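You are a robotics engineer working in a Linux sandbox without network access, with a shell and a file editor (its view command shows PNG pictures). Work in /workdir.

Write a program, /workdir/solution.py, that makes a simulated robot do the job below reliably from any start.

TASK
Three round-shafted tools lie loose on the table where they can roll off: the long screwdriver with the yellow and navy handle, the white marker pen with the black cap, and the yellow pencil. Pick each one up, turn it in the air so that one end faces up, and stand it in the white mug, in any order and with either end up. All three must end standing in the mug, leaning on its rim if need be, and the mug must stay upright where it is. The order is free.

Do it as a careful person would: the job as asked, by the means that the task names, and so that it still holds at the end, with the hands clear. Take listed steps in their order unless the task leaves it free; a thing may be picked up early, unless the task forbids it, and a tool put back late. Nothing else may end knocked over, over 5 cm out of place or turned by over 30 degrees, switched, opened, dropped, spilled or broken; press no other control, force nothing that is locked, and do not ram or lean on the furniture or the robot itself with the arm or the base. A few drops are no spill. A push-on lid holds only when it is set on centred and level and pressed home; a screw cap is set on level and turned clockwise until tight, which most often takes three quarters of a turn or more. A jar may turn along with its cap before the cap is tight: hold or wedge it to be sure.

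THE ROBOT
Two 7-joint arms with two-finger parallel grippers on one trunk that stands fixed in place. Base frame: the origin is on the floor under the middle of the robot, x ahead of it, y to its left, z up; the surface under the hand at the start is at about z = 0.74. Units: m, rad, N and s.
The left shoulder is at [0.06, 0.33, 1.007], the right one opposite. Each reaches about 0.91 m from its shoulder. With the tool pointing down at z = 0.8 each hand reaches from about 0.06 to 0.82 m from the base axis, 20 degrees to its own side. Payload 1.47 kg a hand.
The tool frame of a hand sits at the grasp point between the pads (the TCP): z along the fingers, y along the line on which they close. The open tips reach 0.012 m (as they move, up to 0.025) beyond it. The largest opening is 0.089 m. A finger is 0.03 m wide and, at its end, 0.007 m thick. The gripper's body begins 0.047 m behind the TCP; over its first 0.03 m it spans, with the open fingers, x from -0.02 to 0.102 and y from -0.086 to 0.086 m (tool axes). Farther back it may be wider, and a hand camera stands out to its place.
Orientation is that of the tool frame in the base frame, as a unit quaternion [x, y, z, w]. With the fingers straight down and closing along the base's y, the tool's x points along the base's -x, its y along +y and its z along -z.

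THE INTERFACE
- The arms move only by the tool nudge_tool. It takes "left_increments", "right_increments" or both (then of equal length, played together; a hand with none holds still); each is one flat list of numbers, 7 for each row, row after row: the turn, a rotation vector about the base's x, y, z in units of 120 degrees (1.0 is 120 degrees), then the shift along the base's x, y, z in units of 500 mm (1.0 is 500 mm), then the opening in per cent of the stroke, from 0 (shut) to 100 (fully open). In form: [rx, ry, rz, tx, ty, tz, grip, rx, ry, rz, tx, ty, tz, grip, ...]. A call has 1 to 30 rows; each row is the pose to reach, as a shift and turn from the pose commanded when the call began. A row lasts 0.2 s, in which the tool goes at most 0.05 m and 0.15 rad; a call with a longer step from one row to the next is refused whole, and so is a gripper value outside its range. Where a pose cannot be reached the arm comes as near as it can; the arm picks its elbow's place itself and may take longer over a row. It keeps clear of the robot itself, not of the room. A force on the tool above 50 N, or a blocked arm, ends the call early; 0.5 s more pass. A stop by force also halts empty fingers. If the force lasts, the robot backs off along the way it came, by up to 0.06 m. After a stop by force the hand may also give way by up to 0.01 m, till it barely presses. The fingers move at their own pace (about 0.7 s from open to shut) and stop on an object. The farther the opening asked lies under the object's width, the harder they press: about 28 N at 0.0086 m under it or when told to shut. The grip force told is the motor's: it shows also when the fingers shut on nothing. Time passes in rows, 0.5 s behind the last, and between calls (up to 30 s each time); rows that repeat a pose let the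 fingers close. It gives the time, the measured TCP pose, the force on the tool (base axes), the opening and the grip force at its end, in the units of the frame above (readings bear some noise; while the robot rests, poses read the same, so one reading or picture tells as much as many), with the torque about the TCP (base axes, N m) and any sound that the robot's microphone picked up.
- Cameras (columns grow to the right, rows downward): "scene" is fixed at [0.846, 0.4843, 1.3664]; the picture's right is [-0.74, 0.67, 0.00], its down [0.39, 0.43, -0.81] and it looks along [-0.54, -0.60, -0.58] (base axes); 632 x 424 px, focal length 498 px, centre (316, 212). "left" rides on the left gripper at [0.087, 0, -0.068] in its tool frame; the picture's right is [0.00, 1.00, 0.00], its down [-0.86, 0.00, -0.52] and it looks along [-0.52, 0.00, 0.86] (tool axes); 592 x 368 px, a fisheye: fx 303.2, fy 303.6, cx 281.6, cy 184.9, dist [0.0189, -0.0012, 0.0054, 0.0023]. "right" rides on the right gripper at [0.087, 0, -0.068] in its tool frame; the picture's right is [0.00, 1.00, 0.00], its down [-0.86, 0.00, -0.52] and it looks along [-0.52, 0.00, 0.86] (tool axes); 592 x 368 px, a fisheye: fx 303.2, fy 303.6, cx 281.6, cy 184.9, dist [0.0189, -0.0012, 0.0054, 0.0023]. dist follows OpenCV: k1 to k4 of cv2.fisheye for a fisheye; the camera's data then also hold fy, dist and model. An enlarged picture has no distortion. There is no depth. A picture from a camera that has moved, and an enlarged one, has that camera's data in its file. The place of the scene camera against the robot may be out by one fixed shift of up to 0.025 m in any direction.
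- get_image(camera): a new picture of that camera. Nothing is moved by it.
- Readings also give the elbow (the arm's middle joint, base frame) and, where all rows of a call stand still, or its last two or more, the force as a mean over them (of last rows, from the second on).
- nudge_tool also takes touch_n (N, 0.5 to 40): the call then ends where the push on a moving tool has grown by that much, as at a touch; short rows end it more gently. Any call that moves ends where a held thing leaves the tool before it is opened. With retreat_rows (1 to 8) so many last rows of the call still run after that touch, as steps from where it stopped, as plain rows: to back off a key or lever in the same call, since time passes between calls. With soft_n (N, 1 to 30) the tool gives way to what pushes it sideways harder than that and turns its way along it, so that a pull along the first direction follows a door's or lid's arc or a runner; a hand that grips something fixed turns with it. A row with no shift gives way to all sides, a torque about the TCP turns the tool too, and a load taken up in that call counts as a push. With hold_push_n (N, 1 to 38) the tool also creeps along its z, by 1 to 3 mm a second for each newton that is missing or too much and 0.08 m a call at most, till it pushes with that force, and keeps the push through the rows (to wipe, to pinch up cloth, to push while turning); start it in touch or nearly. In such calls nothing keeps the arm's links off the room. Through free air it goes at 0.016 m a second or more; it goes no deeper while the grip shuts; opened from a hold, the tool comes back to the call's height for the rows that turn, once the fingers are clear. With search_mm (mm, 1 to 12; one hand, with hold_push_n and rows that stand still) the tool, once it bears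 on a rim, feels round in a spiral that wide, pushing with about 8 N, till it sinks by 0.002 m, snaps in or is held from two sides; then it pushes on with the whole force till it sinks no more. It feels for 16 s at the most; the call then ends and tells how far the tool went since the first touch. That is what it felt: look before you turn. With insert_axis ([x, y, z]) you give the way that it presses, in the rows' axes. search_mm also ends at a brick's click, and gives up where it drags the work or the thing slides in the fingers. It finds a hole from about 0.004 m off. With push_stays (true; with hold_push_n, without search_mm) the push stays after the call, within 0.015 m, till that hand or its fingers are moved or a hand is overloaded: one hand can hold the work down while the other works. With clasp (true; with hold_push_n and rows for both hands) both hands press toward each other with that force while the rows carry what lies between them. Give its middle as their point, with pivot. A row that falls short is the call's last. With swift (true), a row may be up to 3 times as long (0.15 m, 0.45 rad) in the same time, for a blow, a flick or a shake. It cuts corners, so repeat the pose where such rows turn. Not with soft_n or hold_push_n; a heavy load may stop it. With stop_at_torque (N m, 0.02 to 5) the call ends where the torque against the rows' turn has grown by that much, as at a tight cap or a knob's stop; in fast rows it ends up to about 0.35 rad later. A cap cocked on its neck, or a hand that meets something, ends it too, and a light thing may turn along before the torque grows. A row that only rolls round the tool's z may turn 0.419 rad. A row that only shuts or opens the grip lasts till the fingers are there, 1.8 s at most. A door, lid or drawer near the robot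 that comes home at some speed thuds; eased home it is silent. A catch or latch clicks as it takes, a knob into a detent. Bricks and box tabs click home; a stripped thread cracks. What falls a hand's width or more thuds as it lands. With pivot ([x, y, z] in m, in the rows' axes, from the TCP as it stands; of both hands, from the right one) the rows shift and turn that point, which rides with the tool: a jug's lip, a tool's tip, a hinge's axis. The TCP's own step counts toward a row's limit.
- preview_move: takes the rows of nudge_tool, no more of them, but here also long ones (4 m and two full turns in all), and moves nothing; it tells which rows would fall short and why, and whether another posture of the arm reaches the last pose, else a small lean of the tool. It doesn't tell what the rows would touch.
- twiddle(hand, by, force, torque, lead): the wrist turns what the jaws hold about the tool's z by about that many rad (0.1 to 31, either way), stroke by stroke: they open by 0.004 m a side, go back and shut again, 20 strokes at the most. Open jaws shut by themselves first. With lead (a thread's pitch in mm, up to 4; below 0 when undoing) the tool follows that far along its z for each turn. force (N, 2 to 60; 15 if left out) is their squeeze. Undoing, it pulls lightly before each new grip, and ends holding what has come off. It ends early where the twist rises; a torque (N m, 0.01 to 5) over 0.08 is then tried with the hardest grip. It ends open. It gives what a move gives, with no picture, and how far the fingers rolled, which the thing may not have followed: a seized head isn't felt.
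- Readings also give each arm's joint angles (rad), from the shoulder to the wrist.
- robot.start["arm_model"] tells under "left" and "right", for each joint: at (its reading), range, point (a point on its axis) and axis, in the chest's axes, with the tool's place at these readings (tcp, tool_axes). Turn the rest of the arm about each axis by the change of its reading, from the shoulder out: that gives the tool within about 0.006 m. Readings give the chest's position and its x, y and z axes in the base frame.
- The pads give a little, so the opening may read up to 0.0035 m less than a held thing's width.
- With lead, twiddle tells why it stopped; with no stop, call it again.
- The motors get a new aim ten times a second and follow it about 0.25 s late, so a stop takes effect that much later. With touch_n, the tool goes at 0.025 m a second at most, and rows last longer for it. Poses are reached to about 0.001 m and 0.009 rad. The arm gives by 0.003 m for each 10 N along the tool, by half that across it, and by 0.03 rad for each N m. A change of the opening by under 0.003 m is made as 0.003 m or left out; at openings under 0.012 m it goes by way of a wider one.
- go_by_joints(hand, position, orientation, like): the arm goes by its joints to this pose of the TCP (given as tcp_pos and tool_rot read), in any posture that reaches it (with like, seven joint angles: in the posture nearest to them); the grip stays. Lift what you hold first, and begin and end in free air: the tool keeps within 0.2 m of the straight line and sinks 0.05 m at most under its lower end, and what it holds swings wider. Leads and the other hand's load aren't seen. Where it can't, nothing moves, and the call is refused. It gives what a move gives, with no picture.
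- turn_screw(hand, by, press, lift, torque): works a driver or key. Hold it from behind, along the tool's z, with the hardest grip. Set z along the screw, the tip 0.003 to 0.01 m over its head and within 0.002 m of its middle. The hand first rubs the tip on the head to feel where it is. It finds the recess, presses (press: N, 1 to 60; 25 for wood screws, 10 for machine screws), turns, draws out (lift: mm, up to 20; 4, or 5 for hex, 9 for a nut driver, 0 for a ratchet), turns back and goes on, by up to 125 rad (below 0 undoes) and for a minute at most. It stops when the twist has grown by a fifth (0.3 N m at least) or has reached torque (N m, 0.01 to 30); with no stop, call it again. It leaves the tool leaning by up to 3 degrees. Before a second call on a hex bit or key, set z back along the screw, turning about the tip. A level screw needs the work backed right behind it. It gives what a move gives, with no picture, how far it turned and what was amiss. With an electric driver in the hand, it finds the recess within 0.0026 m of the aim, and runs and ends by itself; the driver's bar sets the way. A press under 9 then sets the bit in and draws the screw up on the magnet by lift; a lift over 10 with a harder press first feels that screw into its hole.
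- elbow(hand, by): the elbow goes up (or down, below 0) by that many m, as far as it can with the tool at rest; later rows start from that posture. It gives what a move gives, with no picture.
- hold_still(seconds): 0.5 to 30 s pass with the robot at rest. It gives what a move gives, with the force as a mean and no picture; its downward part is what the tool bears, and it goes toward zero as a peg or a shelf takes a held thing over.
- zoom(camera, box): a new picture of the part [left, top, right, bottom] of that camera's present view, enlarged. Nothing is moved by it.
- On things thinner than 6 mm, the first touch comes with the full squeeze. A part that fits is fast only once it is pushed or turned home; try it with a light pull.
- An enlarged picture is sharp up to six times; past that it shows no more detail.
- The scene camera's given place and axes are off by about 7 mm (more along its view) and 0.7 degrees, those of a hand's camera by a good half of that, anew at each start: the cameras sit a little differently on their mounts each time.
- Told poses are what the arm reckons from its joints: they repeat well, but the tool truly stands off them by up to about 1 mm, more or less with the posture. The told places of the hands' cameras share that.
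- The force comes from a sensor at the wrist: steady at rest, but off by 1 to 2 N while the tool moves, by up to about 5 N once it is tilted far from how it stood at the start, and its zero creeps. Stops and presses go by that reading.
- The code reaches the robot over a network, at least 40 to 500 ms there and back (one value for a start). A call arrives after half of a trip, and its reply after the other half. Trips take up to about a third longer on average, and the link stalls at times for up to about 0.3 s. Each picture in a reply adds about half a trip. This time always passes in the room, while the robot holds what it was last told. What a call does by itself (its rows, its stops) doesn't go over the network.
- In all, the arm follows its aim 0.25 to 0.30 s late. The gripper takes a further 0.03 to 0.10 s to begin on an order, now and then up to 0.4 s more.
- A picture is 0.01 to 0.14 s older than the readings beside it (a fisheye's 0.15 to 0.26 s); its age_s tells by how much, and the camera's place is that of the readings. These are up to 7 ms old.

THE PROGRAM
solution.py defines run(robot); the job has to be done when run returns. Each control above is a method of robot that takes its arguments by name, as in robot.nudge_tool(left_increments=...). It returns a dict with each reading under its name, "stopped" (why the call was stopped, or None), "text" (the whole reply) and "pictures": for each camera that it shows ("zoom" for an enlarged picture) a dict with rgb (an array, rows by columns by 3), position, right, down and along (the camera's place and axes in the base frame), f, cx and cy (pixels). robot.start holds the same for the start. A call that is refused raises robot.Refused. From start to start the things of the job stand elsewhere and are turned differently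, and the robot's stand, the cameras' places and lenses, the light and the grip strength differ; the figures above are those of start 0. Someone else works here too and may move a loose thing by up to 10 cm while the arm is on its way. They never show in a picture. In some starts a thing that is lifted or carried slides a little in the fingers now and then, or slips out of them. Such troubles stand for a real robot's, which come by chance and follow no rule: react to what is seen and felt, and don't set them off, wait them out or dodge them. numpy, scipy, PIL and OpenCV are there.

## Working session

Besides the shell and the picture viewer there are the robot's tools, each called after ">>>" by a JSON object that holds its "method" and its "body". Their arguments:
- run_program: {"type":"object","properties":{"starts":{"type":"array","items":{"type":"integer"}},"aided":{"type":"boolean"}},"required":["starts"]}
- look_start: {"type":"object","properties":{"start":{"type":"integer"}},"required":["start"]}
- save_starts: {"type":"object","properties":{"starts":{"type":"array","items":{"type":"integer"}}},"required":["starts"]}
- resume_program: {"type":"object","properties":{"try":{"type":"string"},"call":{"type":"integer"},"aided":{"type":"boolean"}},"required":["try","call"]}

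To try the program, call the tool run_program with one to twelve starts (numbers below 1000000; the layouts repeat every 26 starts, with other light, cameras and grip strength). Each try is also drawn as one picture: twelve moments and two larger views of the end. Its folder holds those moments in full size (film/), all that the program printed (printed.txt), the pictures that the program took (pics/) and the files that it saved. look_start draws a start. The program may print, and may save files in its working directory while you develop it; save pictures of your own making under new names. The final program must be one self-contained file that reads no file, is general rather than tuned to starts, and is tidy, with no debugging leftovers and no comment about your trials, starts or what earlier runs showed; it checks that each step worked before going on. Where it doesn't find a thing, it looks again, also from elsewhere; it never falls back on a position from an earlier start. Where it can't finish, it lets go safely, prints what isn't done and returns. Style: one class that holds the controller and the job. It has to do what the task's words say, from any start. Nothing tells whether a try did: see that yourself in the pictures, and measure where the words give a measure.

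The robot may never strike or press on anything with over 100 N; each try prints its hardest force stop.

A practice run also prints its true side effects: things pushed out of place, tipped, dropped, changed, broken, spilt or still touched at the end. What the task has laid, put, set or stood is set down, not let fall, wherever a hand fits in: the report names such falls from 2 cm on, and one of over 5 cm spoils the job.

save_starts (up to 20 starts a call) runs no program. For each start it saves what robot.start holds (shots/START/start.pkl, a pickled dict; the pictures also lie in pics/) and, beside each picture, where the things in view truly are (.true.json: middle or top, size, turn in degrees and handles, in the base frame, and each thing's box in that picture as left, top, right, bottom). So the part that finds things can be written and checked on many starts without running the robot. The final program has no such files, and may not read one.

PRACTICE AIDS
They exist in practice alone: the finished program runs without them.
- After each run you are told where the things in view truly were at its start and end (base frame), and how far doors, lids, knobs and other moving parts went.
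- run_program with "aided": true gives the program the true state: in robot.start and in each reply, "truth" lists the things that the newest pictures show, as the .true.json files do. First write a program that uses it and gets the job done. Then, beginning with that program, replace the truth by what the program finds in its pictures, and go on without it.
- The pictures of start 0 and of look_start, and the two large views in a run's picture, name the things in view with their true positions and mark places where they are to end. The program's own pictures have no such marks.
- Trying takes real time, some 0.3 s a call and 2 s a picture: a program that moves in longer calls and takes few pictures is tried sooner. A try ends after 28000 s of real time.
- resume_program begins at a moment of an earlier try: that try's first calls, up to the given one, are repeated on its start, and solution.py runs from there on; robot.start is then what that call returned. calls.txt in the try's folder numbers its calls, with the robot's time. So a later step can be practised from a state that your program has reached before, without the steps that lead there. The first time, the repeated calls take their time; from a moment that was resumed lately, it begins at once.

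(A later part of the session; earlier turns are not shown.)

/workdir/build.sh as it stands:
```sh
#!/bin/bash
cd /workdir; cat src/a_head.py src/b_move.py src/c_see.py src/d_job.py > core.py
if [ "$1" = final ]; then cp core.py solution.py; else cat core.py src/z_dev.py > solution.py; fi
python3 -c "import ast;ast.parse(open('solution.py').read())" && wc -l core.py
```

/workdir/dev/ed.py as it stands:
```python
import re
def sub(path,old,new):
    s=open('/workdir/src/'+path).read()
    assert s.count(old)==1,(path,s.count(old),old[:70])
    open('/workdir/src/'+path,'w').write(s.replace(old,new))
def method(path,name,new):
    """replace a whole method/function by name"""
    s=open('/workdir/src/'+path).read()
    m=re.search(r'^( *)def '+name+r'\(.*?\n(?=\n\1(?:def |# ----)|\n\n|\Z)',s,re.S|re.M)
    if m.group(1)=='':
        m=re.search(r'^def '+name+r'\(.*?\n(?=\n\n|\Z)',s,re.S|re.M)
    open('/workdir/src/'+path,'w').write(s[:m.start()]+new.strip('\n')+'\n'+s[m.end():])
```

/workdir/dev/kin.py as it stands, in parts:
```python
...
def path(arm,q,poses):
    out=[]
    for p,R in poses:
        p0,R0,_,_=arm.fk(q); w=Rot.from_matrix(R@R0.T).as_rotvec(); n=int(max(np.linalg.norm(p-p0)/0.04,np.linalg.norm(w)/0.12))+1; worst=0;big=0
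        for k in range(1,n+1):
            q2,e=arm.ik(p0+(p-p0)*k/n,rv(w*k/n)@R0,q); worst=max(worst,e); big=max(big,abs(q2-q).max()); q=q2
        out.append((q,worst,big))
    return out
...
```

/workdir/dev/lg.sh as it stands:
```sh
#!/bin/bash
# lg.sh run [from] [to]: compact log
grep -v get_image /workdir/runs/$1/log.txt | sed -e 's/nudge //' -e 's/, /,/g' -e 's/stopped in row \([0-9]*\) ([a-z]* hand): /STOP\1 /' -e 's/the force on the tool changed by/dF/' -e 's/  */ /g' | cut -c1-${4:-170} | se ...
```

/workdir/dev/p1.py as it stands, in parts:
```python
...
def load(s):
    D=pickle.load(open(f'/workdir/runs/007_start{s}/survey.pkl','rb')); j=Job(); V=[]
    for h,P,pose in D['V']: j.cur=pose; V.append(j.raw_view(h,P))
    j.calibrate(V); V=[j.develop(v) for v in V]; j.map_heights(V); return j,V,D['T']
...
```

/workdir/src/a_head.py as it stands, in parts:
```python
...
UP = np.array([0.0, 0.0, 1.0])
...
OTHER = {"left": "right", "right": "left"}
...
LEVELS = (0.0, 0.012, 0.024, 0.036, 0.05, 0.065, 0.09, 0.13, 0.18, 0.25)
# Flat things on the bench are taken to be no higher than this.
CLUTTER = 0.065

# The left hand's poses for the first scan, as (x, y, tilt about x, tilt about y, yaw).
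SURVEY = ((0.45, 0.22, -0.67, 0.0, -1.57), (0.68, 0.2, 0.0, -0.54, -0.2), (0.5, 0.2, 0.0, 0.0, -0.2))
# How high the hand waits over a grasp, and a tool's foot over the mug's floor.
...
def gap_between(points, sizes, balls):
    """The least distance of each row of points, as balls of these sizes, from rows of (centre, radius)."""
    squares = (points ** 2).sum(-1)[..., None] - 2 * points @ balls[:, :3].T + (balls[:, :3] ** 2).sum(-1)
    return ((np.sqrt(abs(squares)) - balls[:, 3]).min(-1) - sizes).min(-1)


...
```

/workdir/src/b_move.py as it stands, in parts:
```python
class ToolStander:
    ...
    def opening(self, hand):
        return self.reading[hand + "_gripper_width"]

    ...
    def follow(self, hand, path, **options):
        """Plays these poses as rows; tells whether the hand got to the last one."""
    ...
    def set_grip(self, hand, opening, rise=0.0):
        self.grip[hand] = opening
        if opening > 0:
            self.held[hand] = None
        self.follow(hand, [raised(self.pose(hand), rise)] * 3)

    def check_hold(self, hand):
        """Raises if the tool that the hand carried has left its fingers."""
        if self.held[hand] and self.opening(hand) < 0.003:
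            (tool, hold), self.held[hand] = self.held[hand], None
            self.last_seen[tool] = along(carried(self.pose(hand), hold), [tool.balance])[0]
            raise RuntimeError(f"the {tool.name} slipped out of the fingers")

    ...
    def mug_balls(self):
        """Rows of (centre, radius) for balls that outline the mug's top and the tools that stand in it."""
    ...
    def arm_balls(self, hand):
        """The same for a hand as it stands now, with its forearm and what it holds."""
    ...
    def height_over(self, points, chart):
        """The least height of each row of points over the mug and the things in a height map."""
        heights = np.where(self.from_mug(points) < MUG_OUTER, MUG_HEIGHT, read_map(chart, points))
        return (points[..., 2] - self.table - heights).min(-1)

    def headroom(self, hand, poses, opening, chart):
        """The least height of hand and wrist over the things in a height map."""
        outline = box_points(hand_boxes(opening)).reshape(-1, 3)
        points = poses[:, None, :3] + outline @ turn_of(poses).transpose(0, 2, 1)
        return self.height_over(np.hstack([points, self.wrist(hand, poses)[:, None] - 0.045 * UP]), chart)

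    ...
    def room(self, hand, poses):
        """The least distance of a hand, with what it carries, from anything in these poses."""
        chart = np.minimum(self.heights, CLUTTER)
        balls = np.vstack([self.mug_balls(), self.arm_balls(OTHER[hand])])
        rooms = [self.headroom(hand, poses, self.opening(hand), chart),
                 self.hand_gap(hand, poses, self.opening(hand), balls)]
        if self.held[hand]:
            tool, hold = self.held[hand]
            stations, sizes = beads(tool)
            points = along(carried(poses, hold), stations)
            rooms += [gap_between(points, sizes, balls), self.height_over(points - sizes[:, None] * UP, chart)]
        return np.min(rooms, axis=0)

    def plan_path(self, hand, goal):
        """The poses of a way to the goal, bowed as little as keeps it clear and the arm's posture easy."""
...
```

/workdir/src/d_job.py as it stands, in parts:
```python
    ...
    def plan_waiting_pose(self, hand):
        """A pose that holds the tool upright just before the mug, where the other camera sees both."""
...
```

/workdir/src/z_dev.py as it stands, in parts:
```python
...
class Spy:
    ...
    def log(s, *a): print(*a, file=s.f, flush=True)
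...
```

>>> {"method": "run_program", "body": {"starts": [1,3,4,8], "aided": true}}

```text
start 1: the program ran to its end; ended at 400 s after 154 calls; force stops 0; side effects: none; picture: runs/018_start1/film.png
truly, at the start (base frame, m): marker pen middle [0.36, -0.115, 0.749], turned 0.0 degrees; mug middle [0.688, 0.126, 0.787], turned -24.0 degrees; pencil middle [0.42, -0.269, 0.744], turned -133.0 degrees; navy-striped screwdriver middle [0.473, 0.1, 0.755], turned -34.0 degrees; olive air stapler middle [0.391, 0.0, 0.762], turned -89.0 degrees; olive air stapler trigger middle [0.42, -0.02, 0.762], turned to -0.0 degrees (shut 0.0, open 14.0); olive air stapler hose coupler middle [0.265, 0.016, 0.762], turned -89.0 degrees; olive air stapler magazine slide middle [0.365, -0.06, 0.762], slid to 0.0 (shut 0.0, open 0.11); linen cover middle [0.472, 0.45, 0.779], its own corners [[0.241, 0.657, 0.751], [0.263, 0.22, 0.75], [0.697, 0.25, 0.742], [0.675, 0.672, 0.742]], 82% lying open
truly, at the end (base frame, m): marker pen middle [0.665, 0.15, 0.814], turned -14.0 degrees; mug middle [0.688, 0.127, 0.787], turned -25.0 degrees; pencil middle [0.674, 0.108, 0.822], turned 142.0 degrees; navy-striped screwdriver middle [0.685, 0.128, 0.879], turned 1.0 degrees; linen cover middle [0.472, 0.45, 0.779], its own corners [[0.241, 0.657, 0.751], [0.263, 0.22, 0.75], [0.697, 0.25, 0.742], [0.675, 0.672, 0.742]], 82% lying open; spare seat pad middle [0.472, 0.45, 0.747], turned -87.0 degrees; yellow air stapler middle [0.383, -0.769, 0.762], turned -82.0 degrees; yellow air stapler trigger middle [0.414, -0.786, 0.762], turned to -0.0 degrees (shut 0.0, open 14.0)
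truly, parts that move: olive air stapler trigger turns from 0 (shut) to 14 (open) degrees: -0 at the start, -0 to -0 on the way, -0 at the end; olive air stapler magazine slide slides from 0 (shut) to 110 (open) mm: 0 at the start, 0 to 0 on the way, 0 at the end; yellow air stapler trigger turns from 0 (shut) to 14 (open) degrees: -0 at the start, -0 to -0 on the way, -0 at the end; yellow air stapler magazine slide slides from 0 (shut) to 110 (open) mm: 0 at the start, 0 to 0 on the way, 0 at the end
A step failed: the screwdriver is no longer where it lay.
A step failed: the marker pen is no longer where it lay.
A step failed: the pencil is no longer where it lay.
A step failed: the pencil slipped out of the fingers.

start 3: the program ran to its end; ended at 405 s after 146 calls; force stops 0; side effects: none; picture: runs/018_start3/film.png
truly, at the start (base frame, m): marker pen middle [0.41, -0.065, 0.749], turned 0.0 degrees; mug middle [0.747, 0.169, 0.787], turned 93.0 degrees; pencil middle [0.664, -0.269, 0.744], turned 124.0 degrees; navy-striped screwdriver middle [0.523, 0.15, 0.755], turned -34.0 degrees; olive air stapler middle [0.441, 0.05, 0.762], turned -89.0 degrees; olive air stapler hose coupler middle [0.315, 0.066, 0.762], turned -89.0 degrees; olive air stapler trigger middle [0.47, 0.03, 0.762], turned to -0.0 degrees (shut 0.0, open 14.0); olive air stapler magazine slide middle [0.415, -0.01, 0.762], slid to 0.0 (shut 0.0, open 0.11); linen cover middle [0.522, 0.5, 0.779], its own corners [[0.291, 0.707, 0.751], [0.313, 0.27, 0.75], [0.747, 0.3, 0.742], [0.725, 0.722, 0.742]], 82% lying open; linen tie middle [0.273, 0.383, 0.696], its own corners [[0.268, 0.397, 0.619], [0.271, 0.365, 0.62], [0.3, 0.369, 0.763], [0.299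, 0.402, 0.762]], 28% lying open; spare seat pad middle [0.522, 0.5, 0.747], turned -87.0 degrees; backing strip middle [0.28, 0.465, 0.715], its own corners [[0.251, 0.651, 0.679], [0.296, 0.278, 0.67], [0.305, 0.279, 0.751], [0.285, 0.653, 0.751]], 44% lying open
truly, at the end (base frame, m): marker pen middle [0.74, 0.166, 0.814], turned -13.0 degrees; mug middle [0.745, 0.164, 0.787], turned 102.0 degrees; pencil middle [0.762, 0.126, 0.821], turned 167.0 degrees; navy-striped screwdriver middle [0.762, 0.145, 0.879], turned 85.0 degrees; linen cover middle [0.522, 0.5, 0.779], its own corners [[0.291, 0.707, 0.751], [0.313, 0.27, 0.75], [0.747, 0.3, 0.742], [0.725, 0.722, 0.742]], 82% lying open; spare seat pad middle [0.522, 0.5, 0.747], turned -87.0 degrees; yellow air stapler middle [0.433, -0.719, 0.762], turned -82.0 degrees; yellow air stapler trigger middle [0.464, -0.736, 0.762], turned to -0.0 degrees (shut 0.0, open 14.0); yellow air stapler magazine slide middle [0.414, -0.782, 0.762], slid to 0.0 (shut 0.0, open 0.11); yellow air stapler hose coupler middle [0.306, -0.718, 0.762], turned -82.0 degrees; backing strip middle [0.28, 0.465, 0.715], its own corners [[0.251, 0.651, 0.679], [0.296, 0.278, 0.67], [0.305, 0.279, 0.751], [0.285, 0.653, 0.751]], 44% lying open
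truly, parts that move: olive air stapler trigger turns from 0 (shut) to 14 (open) degrees: -0 at the start, -0 to -0 on the way, -0 at the end; olive air stapler magazine slide slides from 0 (shut) to 110 (open) mm: 0 at the start, 0 to 0 on the way, 0 at the end; yellow air stapler trigger turns from 0 (shut) to 14 (open) degrees: -0 at the start, -0 to -0 on the way, -0 at the end; yellow air stapler magazine slide slides from 0 (shut) to 110 (open) mm: 0 at the start, 0 to 0 on the way, 0 at the end
A step failed: the screwdriver is no longer where it lay.
A step failed: the marker pen is no longer where it lay.
A step failed: the pencil is no longer where it lay.

start 4: the program ran to its end; ended at 407 s after 148 calls; force stops 0; side effects: none; picture: runs/018_start4/film.png
truly, at the start (base frame, m): marker pen middle [0.41, -0.115, 0.749], turned 0.0 degrees; mug middle [0.775, 0.127, 0.787], turned -62.0 degrees; pencil middle [0.68, -0.324, 0.744], turned -109.0 degrees; navy-striped screwdriver middle [0.523, 0.1, 0.755], turned -34.0 degrees; olive air stapler magazine slide middle [0.415, -0.06, 0.762], slid to 0.0 (shut 0.0, open 0.11); olive air stapler hose coupler middle [0.315, 0.016, 0.762], turned -89.0 degrees; olive air stapler middle [0.441, 0.0, 0.762], turned -89.0 degrees; olive air stapler trigger middle [0.47, -0.02, 0.762], turned to -0.0 degrees (shut 0.0, open 14.0)
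truly, at the end (base frame, m): marker pen middle [0.758, 0.158, 0.814], turned -17.0 degrees; mug middle [0.775, 0.127, 0.787], turned -62.0 degrees; pencil middle [0.768, 0.118, 0.821], turned 136.0 degrees; navy-striped screwdriver middle [0.781, 0.138, 0.879], turned -20.0 degrees; linen cover middle [0.522, 0.45, 0.779], its own corners [[0.291, 0.657, 0.751], [0.313, 0.22, 0.75], [0.747, 0.25, 0.742], [0.725, 0.672, 0.742]], 82% lying open; spare seat pad middle [0.522, 0.45, 0.747], turned -87.0 degrees; yellow air stapler middle [0.433, -0.769, 0.762], turned -82.0 degrees; yellow air stapler trigger middle [0.464, -0.786, 0.762], turned to -0.0 degrees (shut 0.0, open 14.0); backing strip middle [0.28, 0.415, 0.715], its own corners [[0.251, 0.601, 0.679], [0.296, 0.228, 0.67], [0.305, 0.229, 0.751], [0.285, 0.603, 0.751]], 44% lying open; yellow air stapler hose coupler middle [0.306, -0.768, 0.762], turned -82.0 degrees; yellow air stapler magazine slide middle [0.414, -0.832, 0.762], slid to 0.0 (shut 0.0, open 0.11)
truly, parts that move: olive air stapler magazine slide slides from 0 (shut) to 110 (open) mm: 0 at the start, 0 to 0 on the way, 0 at the end; olive air stapler trigger turns from 0 (shut) to 14 (open) degrees: -0 at the start, -0 to -0 on the way, -0 at the end; yellow air stapler trigger turns from 0 (shut) to 14 (open) degrees: -0 at the start, -0 to -0 on the way, -0 at the end; yellow air stapler magazine slide slides from 0 (shut) to 110 (open) mm: 0 at the start, 0 to 0 on the way, 0 at the end
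A step failed: the screwdriver is no longer where it lay.
A step failed: the marker pen is no longer where it lay.
A step failed: the pencil is no longer where it lay.

start 8: the program ran to its end; ended at 359 s after 139 calls; force stops 0; side effects: none; picture: runs/018_start8/film.png
truly, at the start (base frame, m): marker pen middle [0.36, -0.065, 0.749], turned 0.0 degrees; mug middle [0.776, 0.186, 0.787], turned 14.0 degrees; pencil middle [0.595, -0.184, 0.744], turned -7.0 degrees; navy-striped screwdriver middle [0.473, 0.15, 0.755], turned -34.0 degrees; olive air stapler middle [0.391, 0.05, 0.762], turned -89.0 degrees; olive air stapler trigger middle [0.42, 0.03, 0.762], turned to -0.0 degrees (shut 0.0, open 14.0); olive air stapler hose coupler middle [0.265, 0.066, 0.762], turned -89.0 degrees; olive air stapler magazine slide middle [0.365, -0.01, 0.762], slid to 0.0 (shut 0.0, open 0.11); linen cover middle [0.472, 0.5, 0.779], its own corners [[0.241, 0.707, 0.751], [0.263, 0.27, 0.75], [0.697, 0.3, 0.742], [0.675, 0.722, 0.742]], 82% lying open
truly, at the end (base frame, m): marker pen middle [0.751, 0.194, 0.814], turned -10.0 degrees; mug middle [0.777, 0.186, 0.787], turned 15.0 degrees; pencil middle [0.729, 0.173, 0.831], turned -12.0 degrees; navy-striped screwdriver middle [0.773, 0.177, 0.879], turned 22.0 degrees; linen cover middle [0.472, 0.5, 0.779], its own corners [[0.241, 0.707, 0.751], [0.263, 0.27, 0.75], [0.697, 0.3, 0.742], [0.675, 0.722, 0.742]], 82% lying open; spare seat pad middle [0.472, 0.5, 0.747], turned -87.0 degrees; yellow air stapler middle [0.383, -0.719, 0.762], turned -82.0 degrees; yellow air stapler trigger middle [0.414, -0.736, 0.762], turned to -0.0 degrees (shut 0.0, open 14.0); yellow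 air stapler magazine slide middle [0.364, -0.782, 0.762], slid to 0.0 (shut 0.0, open 0.11); yellow air stapler hose coupler middle [0.256, -0.718, 0.762], turned -82.0 degrees
truly, parts that move: olive air stapler trigger turns from 0 (shut) to 14 (open) degrees: -0 at the start, -0 to -0 on the way, -0 at the end; olive air stapler magazine slide slides from 0 (shut) to 110 (open) mm: 0 at the start, 0 to 0 on the way, 0 at the end; yellow air stapler trigger turns from 0 (shut) to 14 (open) degrees: -0 at the start, -0 to -0 on the way, -0 at the end; yellow air stapler magazine slide slides from 0 (shut) to 110 (open) mm: 0 at the start, 0 to 0 on the way, 0 at the end
A step failed: the screwdriver is no longer where it lay.
A step failed: the marker pen is no longer where it lay.
A step failed: the pencil is no longer where it lay.
```

```bash
cd /workdir; cat > dev/mv.py <<'E'
import pickle,sys,glob,numpy as np
for d in sorted(sum([glob.glob('/workdir/runs/'+g) for g in sys.argv[1:]],[])):
    R=pickle.load(open(d+'/rec.pkl','rb')); last={}; out=[]
    for i,(n,k,r) in enumerate(R):
        for a in r.get('truth') or []:
            if a['name'] in ('mug','olive air stapler','mobile phone','linen cover'):
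                v=(*a['centre'],a.get('yaw'),a.get('tilt'))
                if a['name'] in last and last[a['name']][1]!=v: out.append(f"{a['name']} #{last[a['name']][0]}-{i} {last[a['name']][1]}->{v}")
                last[a['name']]=i,v
    print(d.split('/')[-1],*out,sep='\n   ')
E
python3 dev/mv.py '018*'; dev/lg.sh 018_start3 10 75 150
```

```text
018_start1
   mug #41-42 (0.688, 0.126, 0.787, -24.0, 0)->(0.688, 0.127, 0.788, -25.0, 0)
   mug #42-43 (0.688, 0.127, 0.788, -25.0, 0)->(0.688, 0.127, 0.787, -25.0, 0)
018_start3
   mug #41-42 (0.747, 0.169, 0.787, 93.0, 0)->(0.761, 0.164, 0.796, 101.0, 18)
   mug #42-43 (0.761, 0.164, 0.796, 101.0, 18)->(0.745, 0.164, 0.787, 102.0, 0)
018_start4
018_start8
   mug #55-56 (0.776, 0.186, 0.787, 14.0, 0)->(0.777, 0.186, 0.787, 15.0, 0)
find_mug: [0.749 0.1505 0.74 ] s=0.89 ERR=(array([1. ,0.5]),[0.747,0.169,0.787],0) (0.3s)
find_lying: screwdriver s=0.71 c=[0.5244 0.1512 0.755 ] yaw=-34.6 el=0.0 ERR=[ 1.4 1.2 -0. ] tyaw=-34.0 ttilt=0 z=[0.74,0.77] (1.4s)
find_lying: marker pen s=0.71 c=[ 0.4083 -0.0618 0.749 ] yaw=-0.4 el=0.0 ERR=[-1.7 3.2 -0. ] tyaw=0.0 ttilt=0 z=[0.74,0.758] (1.8s)
find_lying: pencil s=0.76 c=[ 0.6629 -0.2668 0.7438] yaw=-56.4 el=0.0 ERR=[-1.1 2.2 -0.2] tyaw=124.0 ttilt=0 z=[0.74,0.748] (0.9s)
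FAKE screwdriver [-0.0486 -0.014 0. ]
FAKE marker pen [0.0282 0.0347 0. ]
FAKE pencil [-0.022 -0.066 0. ]
FAKE mug [ 0.0823 -0.0365 0. ]
plan_grasp: left screwdriver stand=True [0.14 0.28 0.0147] cost=9.69 (0.0s)
plan_grasp: left screwdriver stand=False [0.06 0. 0.011] cost=0.39 (0.0s)
plan_grasp: right screwdriver stand=False [0.06 0. 0.011] cost=0.44 (0.0s)
> pick left screwdriver [0.06 0. 0.011]
 #17 l n=17 t=51.3 p=[0.4232,0.1918,0.8556] F=[0.2,-0.1,0.1] w=0.0887 q=[0.58,-0.09,-0.21,2.49,-0.04,0.74,0.04] 
refit_lying: screwdriver s=0.57 c=[0.525 0.1494 0.755 ] yaw=-34.3 el=0.0 ERR=[ 2. -0.6 -0. ] tyaw=-34.0 ttilt=0 z=[0.74,0.77] (0.1s)
!!! pick the screwdriver is no longer where it lay score 0.5693654782957147
> locate screwdriver
 #19 l n=8 t=54.6 p=[0.4742,0.0652,0.9638] F=[-0.2,-0.5,0.1] w=0.0887 q=[0.66,0.01,-0.09,2.07,-0.03,0.97,0.23] 
 #21 l n=10 t=58.2 p=[0.5455,0.253,0.9637] F=[-0.2,-0.4,0.0] w=0.0887 q=[0.43,0.01,-0.28,2.07,0.03,0.97,-0.23] 
find_lying: screwdriver s=0.64 c=[0.5249 0.1502 0.755 ] yaw=-34.8 el=0.0 ERR=[ 1.9 0.2 -0. ] tyaw=-34.0 ttilt=0 z=[0.74,0.77] (0.4s)
plan_grasp: left screwdriver stand=True [0.14 0.28 0.0147] cost=9.81 (0.0s)
plan_grasp: left screwdriver stand=False [0.06 0. 0.011] cost=0.39 (0.0s)
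plan_grasp: right screwdriver stand=False [0.06 0. 0.011] cost=0.46 (0.0s)
> pick left screwdriver [0.06 0. 0.011]
 #23 l n=7 t=61.6 p=[0.4649,0.1913,0.8567] F=[-0.2,-0.5,0.2] w=0.0887 q=[0.51,0.03,-0.18,2.35,0.01,0.76,-0.28] 
refit_lying: screwdriver s=0.65 c=[0.5246 0.1502 0.755 ] yaw=-34.4 el=0.0 ERR=[ 1.6 0.2 -0. ] tyaw=-34.0 ttilt=0 z=[0.74,0.77] (0.1s)
 #25 l n=2 t=63.6 p=[0.466,0.1911,0.8455] F=[0.3,-0.4,0.2] w=0.0499 q=[0.51,0.05,-0.18,2.36,0.01,0.73,-0.29] 
 #26 l n=15 t=67.6 p=[0.4646,0.1902,0.7725] F=[0.1,-0.4,0.1] w=0.0499 q=[0.55,0.23,-0.21,2.4,0.1,0.51,-0.34] touch 
 #27 l n=9 t=70.3 p=[0.4652,0.1902,0.7637] F=[0.0,0.2,0.1] w=0.0499 q=[0.55,0.26,-0.2,2.4,0.11,0.49,-0.35] touch STOP9 dF as much as was asked; the co
 #28 l n=3 t=71.8 p=[0.4657,0.1905,0.7657] F=[0.0,-0.1,0.0] w=0.0295 q=[0.55,0.26,-0.2,2.4,0.11,0.49,-0.34] 
 #29 l n=10 t=74.7 p=[0.4655,0.1904,0.8562] F=[0.1,-0.3,-1.0] w=0.0295 q=[0.56,0.03,-0.22,2.36,0.01,0.76,-0.27] 
> lay_down left
plan_spot: c=[0.6182 0.0299 0.755 ] yaw=-88.9 el=0.0 merit=-0.33 (0.3s)
 #30 l n=18 t=79.6 p=[0.6167,0.1024,0.8562] F=[-0.2,-0.1,-0.9] w=0.0295 q=[0.44,0.55,-0.06,1.61,0.04,0.99,-1.18] 
 #31 l n=17 t=84.0 p=[0.6169,0.1021,0.7711] F=[0.0,-0.4,-0.9] w=0.0295 q=[0.44,0.68,-0.06,1.66,0.06,0.79,-1.2] touch 
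 #32 l n=13 t=86.0 p=[0.6168,0.1022,0.7693] F=[-0.2,-0.7,0.5] w=0.0295 q=[0.44,0.69,-0.07,1.66,0.06,0.79,-1.2] touch STOP5 dF as much as was asked; th
 #33 l n=3 t=88.0 p=[0.6168,0.1022,0.7694] F=[-0.4,-0.4,0.0] w=0.0496 q=[0.44,0.69,-0.07,1.66,0.06,0.79,-1.2] 
 #34 l n=10 t=90.9 p=[0.6171,0.1018,0.8591] F=[0.0,-0.4,0.1] w=0.0496 q=[0.44,0.55,-0.06,1.61,0.04,0.98,-1.18] 
plan_grasp: left screwdriver stand=True [0.14 0.28 0.0147] cost=0.03 (0.0s)
> pick left screwdriver [0.14 0.28 0.0147]
 #35 l n=5 t=92.8 p=[0.6184,0.018,0.8594] F=[-0.2,-0.5,0.1] w=0.0887 q=[0.65,0.85,-0.11,1.09,-0.15,1.36,-0.94] 
refit_lying: screwdriver s=0.76 c=[0.6198 0.0325 0.755 ] yaw=-88.9 el=0.0 ERR=[ 1.8 1.5 -0. ] tyaw=-89.0 ttilt=0 z=[0.74,0.77] (0.1s)
 #37 l n=2 t=95.4 p=[0.6199,0.0201,0.8487] F=[0.1,-0.2,0.2] w=0.0257 q=[0.65,0.86,-0.11,1.11,-0.15,1.34,-0.93] 
 #38 l n=15 t=99.3 p=[0.6204,0.0207,0.7754] F=[-0.1,-0.2,-0.1] w=0.0257 q=[0.64,0.95,-0.1,1.16,-0.16,1.2,-0.9] touch 
 #39 l n=9 t=101.8 p=[0.6204,0.0201,0.7694] F=[-0.2,-0.2,0.5] w=0.0257 q=[0.64,0.96,-0.1,1.16,-0.16,1.19,-0.9] touch STOP7 dF as much as was asked; th
 #40 l n=3 t=103.7 p=[0.6203,0.0201,0.7694] F=[-0.1,-0.3,0.1] w=0.0065 q=[0.64,0.96,-0.1,1.16,-0.16,1.19,-0.9] 
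 #41 l n=10 t=106.7 p=[0.6198,0.0202,0.8596] F=[-0.2,-0.6,-0.8] w=0.0065 q=[0.64,0.85,-0.09,1.09,-0.16,1.36,-0.92] 
> stand_in_mug left
 #42 l n=30 t=113.7 p=[0.7174,0.1402,0.994] F=[-0.9,-0.4,-0.8] w=0.0065 q=[0.74,0.52,-0.58,2.11,-0.2,-0.68,0.34] 
 #43 l n=5 t=115.6 p=[0.7214,0.1458,0.9996] F=[-0.7,-0.8,-0.6] w=0.0065 q=[0.7,0.54,-0.55,2.1,-0.19,-0.76,0.39] 
plan_path: bulge=[ 0.01 0.04 -0.03 -0.51 -0.16 0.09] merit=-0.58 (0.5s)
 #44 r n=30 t=123.0 p=[0.6837,-0.0311,1.012] F=[0.7,-1.3,-0.3] w=0.0887 q=[-0.4,0.6,0.82,2.02,-0.49,-0.43,-0.11] 
 #46 r n=6 t=125.8 p=[0.7208,-0.0569,0.9869] F=[1.0,-1.4,-0.5] w=0.0887 q=[-0.72,1.23,1.26,1.8,-0.97,-0.08,-0.3] 
find_mug: [0.747 0.1486 0.74 ] s=0.55 ERR=(array([-2. , 3.1]),[0.745,0.164,0.787],0) (0.1s)
 #48 r n=7 t=128.9 p=[0.6036,0.012,1.0097] F=[0.7,-1.4,-0.4] w=0.0887 q=[-0.34,0.43,0.83,2.24,-0.4,-0.53,-0.08] 
plan_path: bulge=[-0.01 0.01 0.02 -0.12 0.08 -0.05] merit=-0.68 (0.5s)
 #50 r n=12 t=133.4 p=[0.6698,-0.0589,0.997] F=[1.2,-1.4,-0.3] w=0.0887 q=[-0.89,1.53,1.56,1.89,-0.8,0.34,-0.77] 
find_mug: [0.7475 0.148 0.74 ] s=0.48 ERR=(array([-1.5, 2.6]),[0.745,0.164,0.787],0) (0.1s)
measure_hold: [0.139 0.291 0.0105] s=0.44 c=[0.7313 0.143 0.9896] yaw=163.0 el=89.1 ERR=[-3.7 -0. 1.6] tyaw=55.0 ttilt=90 z=[0.856,1.12] (0.2s)
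plan_insertion: [ 0.014 -0.0037 0.0004 0.0007 -0.2617] merit=-0.00 pose=[ 0.7518 0.147 0.889 -0.3314 -1.2359 -0.2611] (0.3s)
 #52 l n=3 t=136.1 p=[0.7526,0.1471,0.9983] F=[-0.1,-0.4,-1.0] w=0.0065 q=[0.62,0.6,-0.51,1.97,-0.24,-0.68,0.44] 
find_mug: [0.7484 0.1484 0.74 ] s=0.57 ERR=(array([-0.6, 3. ]),[0.745,0.164,0.787],0) (0.0s)
measure_hold: [0.1378 0.2929 0.0112] s=0.52 c=[0.763 0.1443 0.9893] yaw=61.5 el=89.9 ERR=[-2. 0.3 2.3] tyaw=1.0 ttilt=89 z=[0.854,1.119] (0.1s)
plan_insertion: [ 0.0144 -0.0037 -0.0002 0.0012 -0.2574] merit=-0.00 pose=[ 0.7514 0.1473 0.888 -0.3258 -1.2362 -0.2566] (0.2s)
 #54 l n=2 t=138.4 p=[0.7511,0.1468,0.9988] F=[-0.4,-0.5,-1.0] w=0.0065 q=[0.64,0.6,-0.52,1.97,-0.22,-0.68,0.43] 
 #55 l n=21 t=143.6 p=[0.7518,0.1476,0.8953] F=[-0.6,-0.3,-1.1] w=0.0065 q=[0.6,0.86,-0.47,1.92,-0.1,-0.87,0.41] touch 
 #56 l n=22 t=146.0 p=[0.7517,0.1477,0.8911] F=[-0.2,-0.6,0.5] w=0.0065 q=[0.6,0.87,-0.47,1.91,-0.1,-0.87,0.41] touch STOP8 dF as much as was asked; t
```

```bash
cd /workdir; python3 - <<'E'
import sys; sys.path.insert(0,'dev')
from ed import *
sub('b_move.py','''            rooms += [gap_between(points, sizes, balls), self.height_over(points - sizes[:, None] * UP, chart)]
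''','''            rooms += [gap_between(points, sizes, balls), (points[..., 2] - sizes).min(-1) - self.table - CARRY]
''')
sub('b_move.py','''        chart = np.minimum(self.heights, CLUTTER)
        balls = np.vstack([self.mug_balls(), self.arm_balls(OTHER[hand])])
        rooms = [self.headroom(hand, poses, self.opening(hand), chart),
''','''        balls = np.vstack([self.mug_balls(), self.arm_balls(OTHER[hand])])
        rooms = [self.headroom(hand, poses, self.opening(hand), np.minimum(self.heights, CLUTTER)),
''')
sub('a_head.py','''# Flat things on the bench are taken to be no higher than this.
CLUTTER = 0.065
''','''# Flat things on the bench are taken to be no higher than this.
CLUTTER = 0.065
# Tools are carried clear of this height, so that they also pass over a mug that has been moved.
CARRY = 0.08
''')
E
./build.sh; cp dev/scen.py dev/scenA.py
cat > dev/scen.py <<'E'
rng=np.random.default_rng(int(abs(spy.start['left_tcp_pos'][0])*1e4))
lo=j.lower_into_mug; done=set()
def lower(hand,swing):
    t=j.held[hand][0]
    if t not in done:
        done.add(t); path=j.plan_path(hand,j.plan_waiting_pose(hand)); k=int(rng.integers(14,41)); spy.log('FAKE drop',t.name,k)
        j.follow(hand,list(path[1:k+1])+[path[k]]); h=j.held[hand]
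        j.set_grip(hand,0.05); j.set_grip(hand,0); j.held[hand]=h; j.check_hold(hand)
    return lo(hand,swing)
j.lower_into_mug=lower
E
```

```text
1261 core.py
```

>>> {"method": "run_program", "body": {"starts": [1,3,4,8], "aided": true}}

```text
start 1: the program ran to its end; ended at 583 s after 229 calls; force stops 0; side effects: none; picture: runs/019_start1/film.png
truly, at the start (base frame, m): marker pen middle [0.36, -0.115, 0.749], turned 0.0 degrees; mug middle [0.688, 0.126, 0.787], turned -24.0 degrees; pencil middle [0.42, -0.269, 0.744], turned -133.0 degrees; navy-striped screwdriver middle [0.473, 0.1, 0.755], turned -34.0 degrees; olive air stapler middle [0.391, 0.0, 0.762], turned -89.0 degrees; olive air stapler trigger middle [0.42, -0.02, 0.762], turned to -0.0 degrees (shut 0.0, open 14.0); olive air stapler hose coupler middle [0.265, 0.016, 0.762], turned -89.0 degrees; olive air stapler magazine slide middle [0.365, -0.06, 0.762], slid to 0.0 (shut 0.0, open 0.11); linen cover middle [0.472, 0.45, 0.779], its own corners [[0.241, 0.657, 0.751], [0.263, 0.22, 0.75], [0.697, 0.25, 0.742], [0.675, 0.672, 0.742]], 82% lying open
truly, at the end (base frame, m): marker pen middle [0.555, 0.15, 0.808], turned -17.0 degrees; mug middle [0.688, 0.126, 0.787], turned -24.0 degrees; pencil middle [0.649, 0.113, 0.833], turned 45.0 degrees; navy-striped screwdriver middle [0.684, 0.13, 0.879], turned -11.0 degrees; linen cover middle [0.472, 0.45, 0.779], its own corners [[0.241, 0.657, 0.751], [0.263, 0.22, 0.75], [0.697, 0.25, 0.742], [0.675, 0.672, 0.742]], 82% lying open; spare seat pad middle [0.472, 0.45, 0.747], turned -87.0 degrees; yellow air stapler middle [0.383, -0.769, 0.762], turned -82.0 degrees; yellow air stapler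 trigger middle [0.414, -0.786, 0.762], turned to -0.0 degrees (shut 0.0, open 14.0)
truly, parts that move: olive air stapler trigger turns from 0 (shut) to 14 (open) degrees: -0 at the start, -0 to -0 on the way, -0 at the end; olive air stapler magazine slide slides from 0 (shut) to 110 (open) mm: 0 at the start, 0 to 0 on the way, 0 at the end; yellow air stapler trigger turns from 0 (shut) to 14 (open) degrees: -0 at the start, -0 to -0 on the way, -0 at the end; yellow air stapler magazine slide slides from 0 (shut) to 110 (open) mm: 0 at the start, 0 to 0 on the way, 0 at the end
A step failed: the screwdriver slipped out of the fingers.
A step failed: the marker pen slipped out of the fingers.
A step failed: the marker pen is nowhere to be seen.
A step failed: the marker pen is nowhere to be seen.
A step failed: the pencil slipped out of the fingers.
Not done: the marker pen does not stand in the mug.

start 3: the program ran to its end; ended at 474 s after 170 calls; force stops 0; side effects: marker was dropped, not set down; pencil was dropped, not set down; picture: runs/019_start3/film.png
truly, at the start (base frame, m): marker pen middle [0.41, -0.065, 0.749], turned 0.0 degrees; mug middle [0.747, 0.169, 0.787], turned 93.0 degrees; pencil middle [0.664, -0.269, 0.744], turned 124.0 degrees; navy-striped screwdriver middle [0.523, 0.15, 0.755], turned -34.0 degrees; olive air stapler middle [0.441, 0.05, 0.762], turned -89.0 degrees; olive air stapler hose coupler middle [0.315, 0.066, 0.762], turned -89.0 degrees; olive air stapler trigger middle [0.47, 0.03, 0.762], turned to -0.0 degrees (shut 0.0, open 14.0); olive air stapler magazine slide middle [0.415, -0.01, 0.762], slid to 0.0 (shut 0.0, open 0.11); linen cover middle [0.522, 0.5, 0.779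], its own corners [[0.291, 0.707, 0.751], [0.313, 0.27, 0.75], [0.747, 0.3, 0.742], [0.725, 0.722, 0.742]], 82% lying open; linen tie middle [0.273, 0.383, 0.696], its own corners [[0.268, 0.397, 0.619], [0.271, 0.365, 0.62], [0.3, 0.369, 0.763], [0.299, 0.402, 0.762]], 28% lying open; spare seat pad middle [0.522, 0.5, 0.747], turned -87.0 degrees; backing strip middle [0.28, 0.465, 0.715], its own corners [[0.251, 0.651, 0.679], [0.296, 0.278, 0.67], [0.305, 0.279, 0.751], [0.285, 0.653, 0.751]], 44% lying open
truly, at the end (base frame, m): marker pen middle [0.739, 0.17, 0.815], turned -85.0 degrees; mug middle [0.747, 0.168, 0.787], turned 94.0 degrees; pencil middle [0.73, 0.162, 0.819], turned -66.0 degrees; navy-striped screwdriver middle [0.763, 0.148, 0.879], turned 84.0 degrees; linen cover middle [0.522, 0.5, 0.779], its own corners [[0.291, 0.707, 0.751], [0.313, 0.27, 0.75], [0.747, 0.3, 0.742], [0.725, 0.722, 0.742]], 82% lying open; spare seat pad middle [0.522, 0.5, 0.747], turned -87.0 degrees; yellow air stapler middle [0.433, -0.719, 0.762], turned -82.0 degrees; yellow air stapler trigger middle [0.464, -0.736, 0.762], turned to -0.0 degrees (shut 0.0, open 14.0); yellow air stapler magazine slide middle [0.414, -0.782, 0.762], slid to 0.0 (shut 0.0, open 0.11); yellow air stapler hose coupler middle [0.306, -0.718, 0.762], turned -82.0 degrees; backing strip middle [0.28, 0.465, 0.715], its own corners [[0.251, 0.651, 0.679], [0.296, 0.278, 0.67], [0.305, 0.279, 0.751], [0.285, 0.653, 0.751]], 44% lying open
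truly, parts that move: olive air stapler trigger turns from 0 (shut) to 14 (open) degrees: -0 at the start, -0 to -0 on the way, -0 at the end; olive air stapler magazine slide slides from 0 (shut) to 110 (open) mm: 0 at the start, 0 to 0 on the way, 0 at the end; yellow air stapler trigger turns from 0 (shut) to 14 (open) degrees: -0 at the start, -0 to -0 on the way, -0 at the end; yellow air stapler magazine slide slides from 0 (shut) to 110 (open) mm: 0 at the start, 0 to 0 on the way, 0 at the end
A step failed: the screwdriver slipped out of the fingers.
A step failed: the marker pen slipped out of the fingers.
A step failed: the pencil slipped out of the fingers.

start 4: the program ran to its end; ended at 642 s after 241 calls; force stops 0; side effects: none; picture: runs/019_start4/film.png
truly, at the start (base frame, m): marker pen middle [0.41, -0.115, 0.749], turned 0.0 degrees; mug middle [0.775, 0.127, 0.787], turned -62.0 degrees; pencil middle [0.68, -0.324, 0.744], turned -109.0 degrees; navy-striped screwdriver middle [0.523, 0.1, 0.755], turned -34.0 degrees; olive air stapler magazine slide middle [0.415, -0.06, 0.762], slid to 0.0 (shut 0.0, open 0.11); olive air stapler hose coupler middle [0.315, 0.016, 0.762], turned -89.0 degrees; olive air stapler middle [0.441, 0.0, 0.762], turned -89.0 degrees; olive air stapler trigger middle [0.47, -0.02, 0.762], turned to -0.0 degrees (shut 0.0, open 14.0)
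truly, at the end (base frame, m): marker pen middle [0.759, 0.159, 0.815], turned -26.0 degrees; mug middle [0.775, 0.127, 0.787], turned -62.0 degrees; pencil middle [0.747, 0.219, 0.744], turned -129.0 degrees; navy-striped screwdriver middle [0.78, 0.138, 0.879], turned -34.0 degrees; linen cover middle [0.522, 0.45, 0.779], its own corners [[0.291, 0.657, 0.751], [0.313, 0.22, 0.75], [0.747, 0.25, 0.742], [0.725, 0.672, 0.742]], 82% lying open; spare seat pad middle [0.522, 0.45, 0.747], turned -87.0 degrees; yellow air stapler middle [0.433, -0.769, 0.762], turned -82.0 degrees; yellow air stapler trigger middle [0.464, -0.786, 0.762], turned to -0.0 degrees (shut 0.0, open 14.0); backing strip middle [0.28, 0.415, 0.715], its own corners [[0.251, 0.601, 0.679], [0.296, 0.228, 0.67], [0.305, 0.229, 0.751], [0.285, 0.603, 0.751]], 44% lying open; yellow air stapler hose coupler middle [0.306, -0.768, 0.762], turned -82.0 degrees; yellow air stapler magazine slide middle [0.414, -0.832, 0.762], slid to 0.0 (shut 0.0, open 0.11)
truly, parts that move: olive air stapler magazine slide slides from 0 (shut) to 110 (open) mm: 0 at the start, 0 to 0 on the way, 0 at the end; olive air stapler trigger turns from 0 (shut) to 14 (open) degrees: -0 at the start, -0 to -0 on the way, -0 at the end; yellow air stapler trigger turns from 0 (shut) to 14 (open) degrees: -0 at the start, -0 to -0 on the way, -0 at the end; yellow air stapler magazine slide slides from 0 (shut) to 110 (open) mm: 0 at the start, 0 to 0 on the way, 0 at the end
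A step failed: the screwdriver slipped out of the fingers.
A step failed: the marker pen slipped out of the fingers.
A step failed: the pencil slipped out of the fingers.
A step failed: the fingers did not close on the pencil.
A step failed: the fingers met something beside the pencil.
A step failed: the fingers met something beside the pencil.
A step failed: the fingers met something beside the pencil.
A step failed: the fingers met something beside the pencil.
A step failed: the fingers met something beside the pencil.
A step failed: the fingers met something beside the pencil.
A step failed: the fingers met something beside the pencil.
Not done: the pencil does not stand in the mug.

start 8: the program ran to its end; ended at 457 s after 178 calls; force stops 0; side effects: pencil was dropped, not set down; marker was dropped, not set down; picture: runs/019_start8/film.png
truly, at the start (base frame, m): marker pen middle [0.36, -0.065, 0.749], turned 0.0 degrees; mug middle [0.776, 0.186, 0.787], turned 14.0 degrees; pencil middle [0.595, -0.184, 0.744], turned -7.0 degrees; navy-striped screwdriver middle [0.473, 0.15, 0.755], turned -34.0 degrees; olive air stapler middle [0.391, 0.05, 0.762], turned -89.0 degrees; olive air stapler trigger middle [0.42, 0.03, 0.762], turned to -0.0 degrees (shut 0.0, open 14.0); olive air stapler hose coupler middle [0.265, 0.066, 0.762], turned -89.0 degrees; olive air stapler magazine slide middle [0.365, -0.01, 0.762], slid to 0.0 (shut 0.0, open 0.11); linen cover middle [0.472, 0.5, 0.779], its own corners [[0.241, 0.707, 0.751], [0.263, 0.27, 0.75], [0.697, 0.3, 0.742], [0.675, 0.722, 0.742]], 82% lying open
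truly, at the end (base frame, m): marker pen middle [0.749, 0.197, 0.814], turned -6.0 degrees; mug middle [0.776, 0.186, 0.787], turned 14.0 degrees; pencil middle [0.757, 0.157, 0.822], turned 133.0 degrees; navy-striped screwdriver middle [0.771, 0.177, 0.879], turned 26.0 degrees; linen cover middle [0.472, 0.5, 0.779], its own corners [[0.241, 0.707, 0.751], [0.263, 0.27, 0.75], [0.697, 0.3, 0.742], [0.675, 0.722, 0.742]], 82% lying open; spare seat pad middle [0.472, 0.5, 0.747], turned -87.0 degrees; yellow air stapler middle [0.383, -0.719, 0.762], turned -82.0 degrees; yellow air stapler trigger middle [0.414, -0.736, 0.762], turned to -0.0 degrees (shut 0.0, open 14.0); yellow air stapler magazine slide middle [0.364, -0.782, 0.762], slid to 0.0 (shut 0.0, open 0.11); yellow air stapler hose coupler middle [0.256, -0.718, 0.762], turned -82.0 degrees
truly, parts that move: olive air stapler trigger turns from 0 (shut) to 14 (open) degrees: -0 at the start, -0 to -0 on the way, -0 at the end; olive air stapler magazine slide slides from 0 (shut) to 110 (open) mm: 0 at the start, 0 to 0 on the way, 0 at the end; yellow air stapler trigger turns from 0 (shut) to 14 (open) degrees: -0 at the start, -0 to -0 on the way, -0 at the end; yellow air stapler magazine slide slides from 0 (shut) to 110 (open) mm: 0 at the start, 0 to 0 on the way, 0 at the end
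A step failed: the screwdriver can't be made out in the fingers.
A step failed: the screwdriver slipped out of the fingers.
A step failed: the marker pen slipped out of the fingers.
A step failed: the pencil slipped out of the fingers.
```

```bash
cd /workdir; grep -n "FAKE\|!!!\|> \|measure_hold\|plan_grasp\|find_lying\|refit" runs/019_start8/log.txt | cut -c1-190 | head -32; echo; grep -n "FAKE\|!!!\|> \|plan_grasp\|find_lying\|refit\|STOP\|stopped" runs/019_start4/log.txt | cut -c1-150 | tail -52 | head -32
```

```text
20:find_lying: screwdriver s=0.74 c=[0.4716 0.1502 0.7534] yaw=-34.1 el=0.0 ERR=[-1.4  0.2 -1.6] tyaw=-34.0 ttilt=0 z=[0.74, 0.77] (1.4s)
21:find_lying: marker pen s=0.68 c=[ 0.3584 -0.065   0.7474] yaw=-0.3 el=0.0 ERR=[-1.6  0.  -1.6] tyaw=0.0 ttilt=0 z=[0.74, 0.758] (1.9s)
22:find_lying: pencil s=0.82 c=[ 0.594  -0.1851  0.7422] yaw=173.1 el=0.0 ERR=[-1.  -1.1 -1.8] tyaw=-7.0 ttilt=0 z=[0.74, 0.748] (0.8s)
23:plan_grasp: left screwdriver stand=True [0.14   0.28   0.0147] cost=9.74 (0.0s)
24:plan_grasp: left screwdriver stand=False [0.06  0.    0.011] cost=0.39 (0.0s)
25:plan_grasp: right screwdriver stand=False [0.06  0.    0.011] cost=0.46 (0.0s)
26:> pick left screwdriver [0.06  0.    0.011]
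29:refit_lying: screwdriver s=0.61 c=[0.4702 0.1512 0.7534] yaw=-34.3 el=0.0 ERR=[-2.8  1.2 -1.6] tyaw=-34.0 ttilt=0 z=[0.74, 0.77] (0.1s)
35:> lay_down left
43:plan_grasp: left screwdriver stand=True [0.14   0.28   0.0147] cost=0.01 (0.0s)
44:> pick left screwdriver [0.14   0.28   0.0147]
47:refit_lying: screwdriver s=0.73 c=[0.5935 0.048  0.7534] yaw=-60.1 el=0.0 ERR=[-1.5  2.  -1.6] tyaw=-60.0 ttilt=0 z=[0.74, 0.77] (0.1s)
53:> stand_in_mug left
55:FAKE drop screwdriver 35
67:!!! measure_hold the screwdriver can't be made out in the fingers score 0.0954303580572324
69:> lay_down left
79:!!! follow the screwdriver slipped out of the fingers score -0.03384418719674969
80:> locate screwdriver
86:find_lying: screwdriver s=0.66 c=[0.553  0.1296 0.7534] yaw=-66.0 el=0.0 ERR=[-1.   0.6 -1.6] tyaw=-66.0 ttilt=90 z=[0.74, 0.77] (0.3s)
87:plan_grasp: left screwdriver stand=True [0.14   0.28   0.0147] cost=0.02 (0.0s)
88:> pick left screwdriver [0.14   0.28   0.0147]
91:refit_lying: screwdriver s=0.69 c=[0.5522 0.1307 0.7534] yaw=-66.0 el=0.0 ERR=[-1.8  1.7 -1.6] tyaw=-66.0 ttilt=90 z=[0.74, 0.77] (0.1s)
97:> stand_in_mug left
108:measure_hold: [0.1395 0.2931 0.0136] s=0.49 c=[0.653  0.2037 1.0075] yaw=167.3 el=89.3 ERR=[-1.   0.7 -0.5] tyaw=-165.0 ttilt=90 z=[0.876, 1.141] (0.2s)
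114:measure_hold: [0.1406 0.2982 0.0144] s=0.44 c=[0.7739 0.1764 0.9858] yaw=172.7 el=89.4 ERR=[-0.1  0.4 -2.2] tyaw=-20.0 ttilt=90 z=[0.856, 1.12] (0.1s)
129:plan_grasp: left marker pen stand=True [0.119  0.39   0.0225] cost=0.51 (0.0s)
130:> pick left marker pen [0.119  0.39   0.0225]
135:refit_lying: marker pen s=0.43 c=[ 0.3564 -0.0648  0.7474] yaw=1.8 el=0.0 ERR=[-3.6  0.2 -1.6] tyaw=0.0 ttilt=0 z=[0.74, 0.758] (0.1s)
141:> stand_in_mug left
143:FAKE drop marker pen 23
147:!!! stand_in_mug the marker pen slipped out of the fingers score -0.14302160850358897
148:> locate marker pen

302:plan_grasp: left pencil stand=True [0.148  0.14   0.0243] cost=114.97 (0.0s)
303:plan_grasp: left pencil stand=False [ 0.132  -0.075   0.0233] cost=11.82 (0.0s)
304:plan_grasp: right pencil stand=False [ 0.02   -0.45    0.0291] cost=22.96 (0.0s)
305:> pick left pencil [ 0.132  -0.075   0.0233]
308:refit_lying: pencil s=0.93 c=[0.7457 0.2173 0.7422] yaw=50.3 el=0.0 ERR=[-1.3 -1.7 -1.8] tyaw=-129.0 ttilt=54 z=[0.738, 0.749] (0.0s)
310:  #188 nudge l n=15 t=503.1 p=[0.7737, 0.2511, 0.7777] F=[1.2, -0.7, 0.3] w=0.0272 q=[-0.19, 1.26, 0.82, 0.82, -0.88, 1.28, 1.29] touch stopped in
311:!!! pick the fingers met something beside the pencil score 0.9303265672226968
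314:> locate pencil
321:find_lying: pencil s=0.79 c=[0.747  0.219  0.7422] yaw=51.1 el=0.0 ERR=[-0.   0.  -1.8] tyaw=-129.0 ttilt=54 z=[0.738, 0.749] (0.3s)
322:plan_grasp: left pencil stand=True [0.148  0.14   0.0243] cost=116.01 (0.0s)
323:plan_grasp: left pencil stand=False [ 0.132  -0.075   0.0233] cost=12.41 (0.0s)
324:plan_grasp: right pencil stand=False [ 0.02   -0.45    0.0291] cost=23.15 (0.0s)
325:> pick left pencil [ 0.132  -0.075   0.0233]
328:refit_lying: pencil s=0.93 c=[0.746  0.2183 0.7422] yaw=50.7 el=0.0 ERR=[-1.  -0.7 -1.8] tyaw=-129.0 ttilt=54 z=[0.738, 0.749] (0.0s)
330:  #198 nudge l n=16 t=529.6 p=[0.7746, 0.2525, 0.7769] F=[0.9, -0.4, -0.2] w=0.0272 q=[0.44, 1.25, -0.78, 0.82, 0.72, 1.22, 0.77] touch stopped in
331:!!! pick the fingers met something beside the pencil score 0.9314174748225402
334:> locate pencil
339:find_lying: pencil s=0.81 c=[0.7467 0.2188 0.7422] yaw=51.1 el=0.0 ERR=[-0.3 -0.2 -1.8] tyaw=-129.0 ttilt=54 z=[0.738, 0.749] (0.2s)
340:plan_grasp: left pencil stand=True [0.148  0.14   0.0243] cost=114.99 (0.0s)
341:plan_grasp: left pencil stand=False [ 0.132  -0.075   0.0233] cost=13.05 (0.0s)
342:plan_grasp: right pencil stand=False [ 0.02   -0.45    0.0291] cost=22.85 (0.0s)
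343:> pick left pencil [ 0.132  -0.075   0.0233]
346:refit_lying: pencil s=0.93 c=[0.7458 0.2179 0.7422] yaw=50.6 el=0.0 ERR=[-1.2 -1.1 -1.8] tyaw=-129.0 ttilt=54 z=[0.738, 0.749] (0.0s)
348:  #208 nudge l n=15 t=554.7 p=[0.7755, 0.2523, 0.7768] F=[0.7, -0.2, 0.0] w=0.0272 q=[0.0, 1.16, 0.3, 0.82, -0.37, 1.16, 1.14] touch stopped in ro
349:!!! pick the fingers met something beside the pencil score 0.9322884427466694
352:> locate pencil
358:find_lying: pencil s=0.81 c=[0.7467 0.2186 0.7422] yaw=51.0 el=0.0 ERR=[-0.3 -0.4 -1.8] tyaw=-129.0 ttilt=54 z=[0.738, 0.749] (0.2s)
359:plan_grasp: left pencil stand=True [0.148  0.14   0.0243] cost=116.21 (0.0s)
360:plan_grasp: left pencil stand=False [ 0.132  -0.075   0.0233] cost=13.89 (0.0s)
361:plan_grasp: right pencil stand=False [ 0.02   -0.45    0.0291] cost=22.82 (0.0s)
362:> pick left pencil [ 0.132  -0.075   0.0233]
365:refit_lying: pencil s=0.93 c=[0.7458 0.218  0.7422] yaw=50.7 el=0.0 ERR=[-1.2 -1.  -1.8] tyaw=-129.0 ttilt=54 z=[0.738, 0.749] (0.0s)
```

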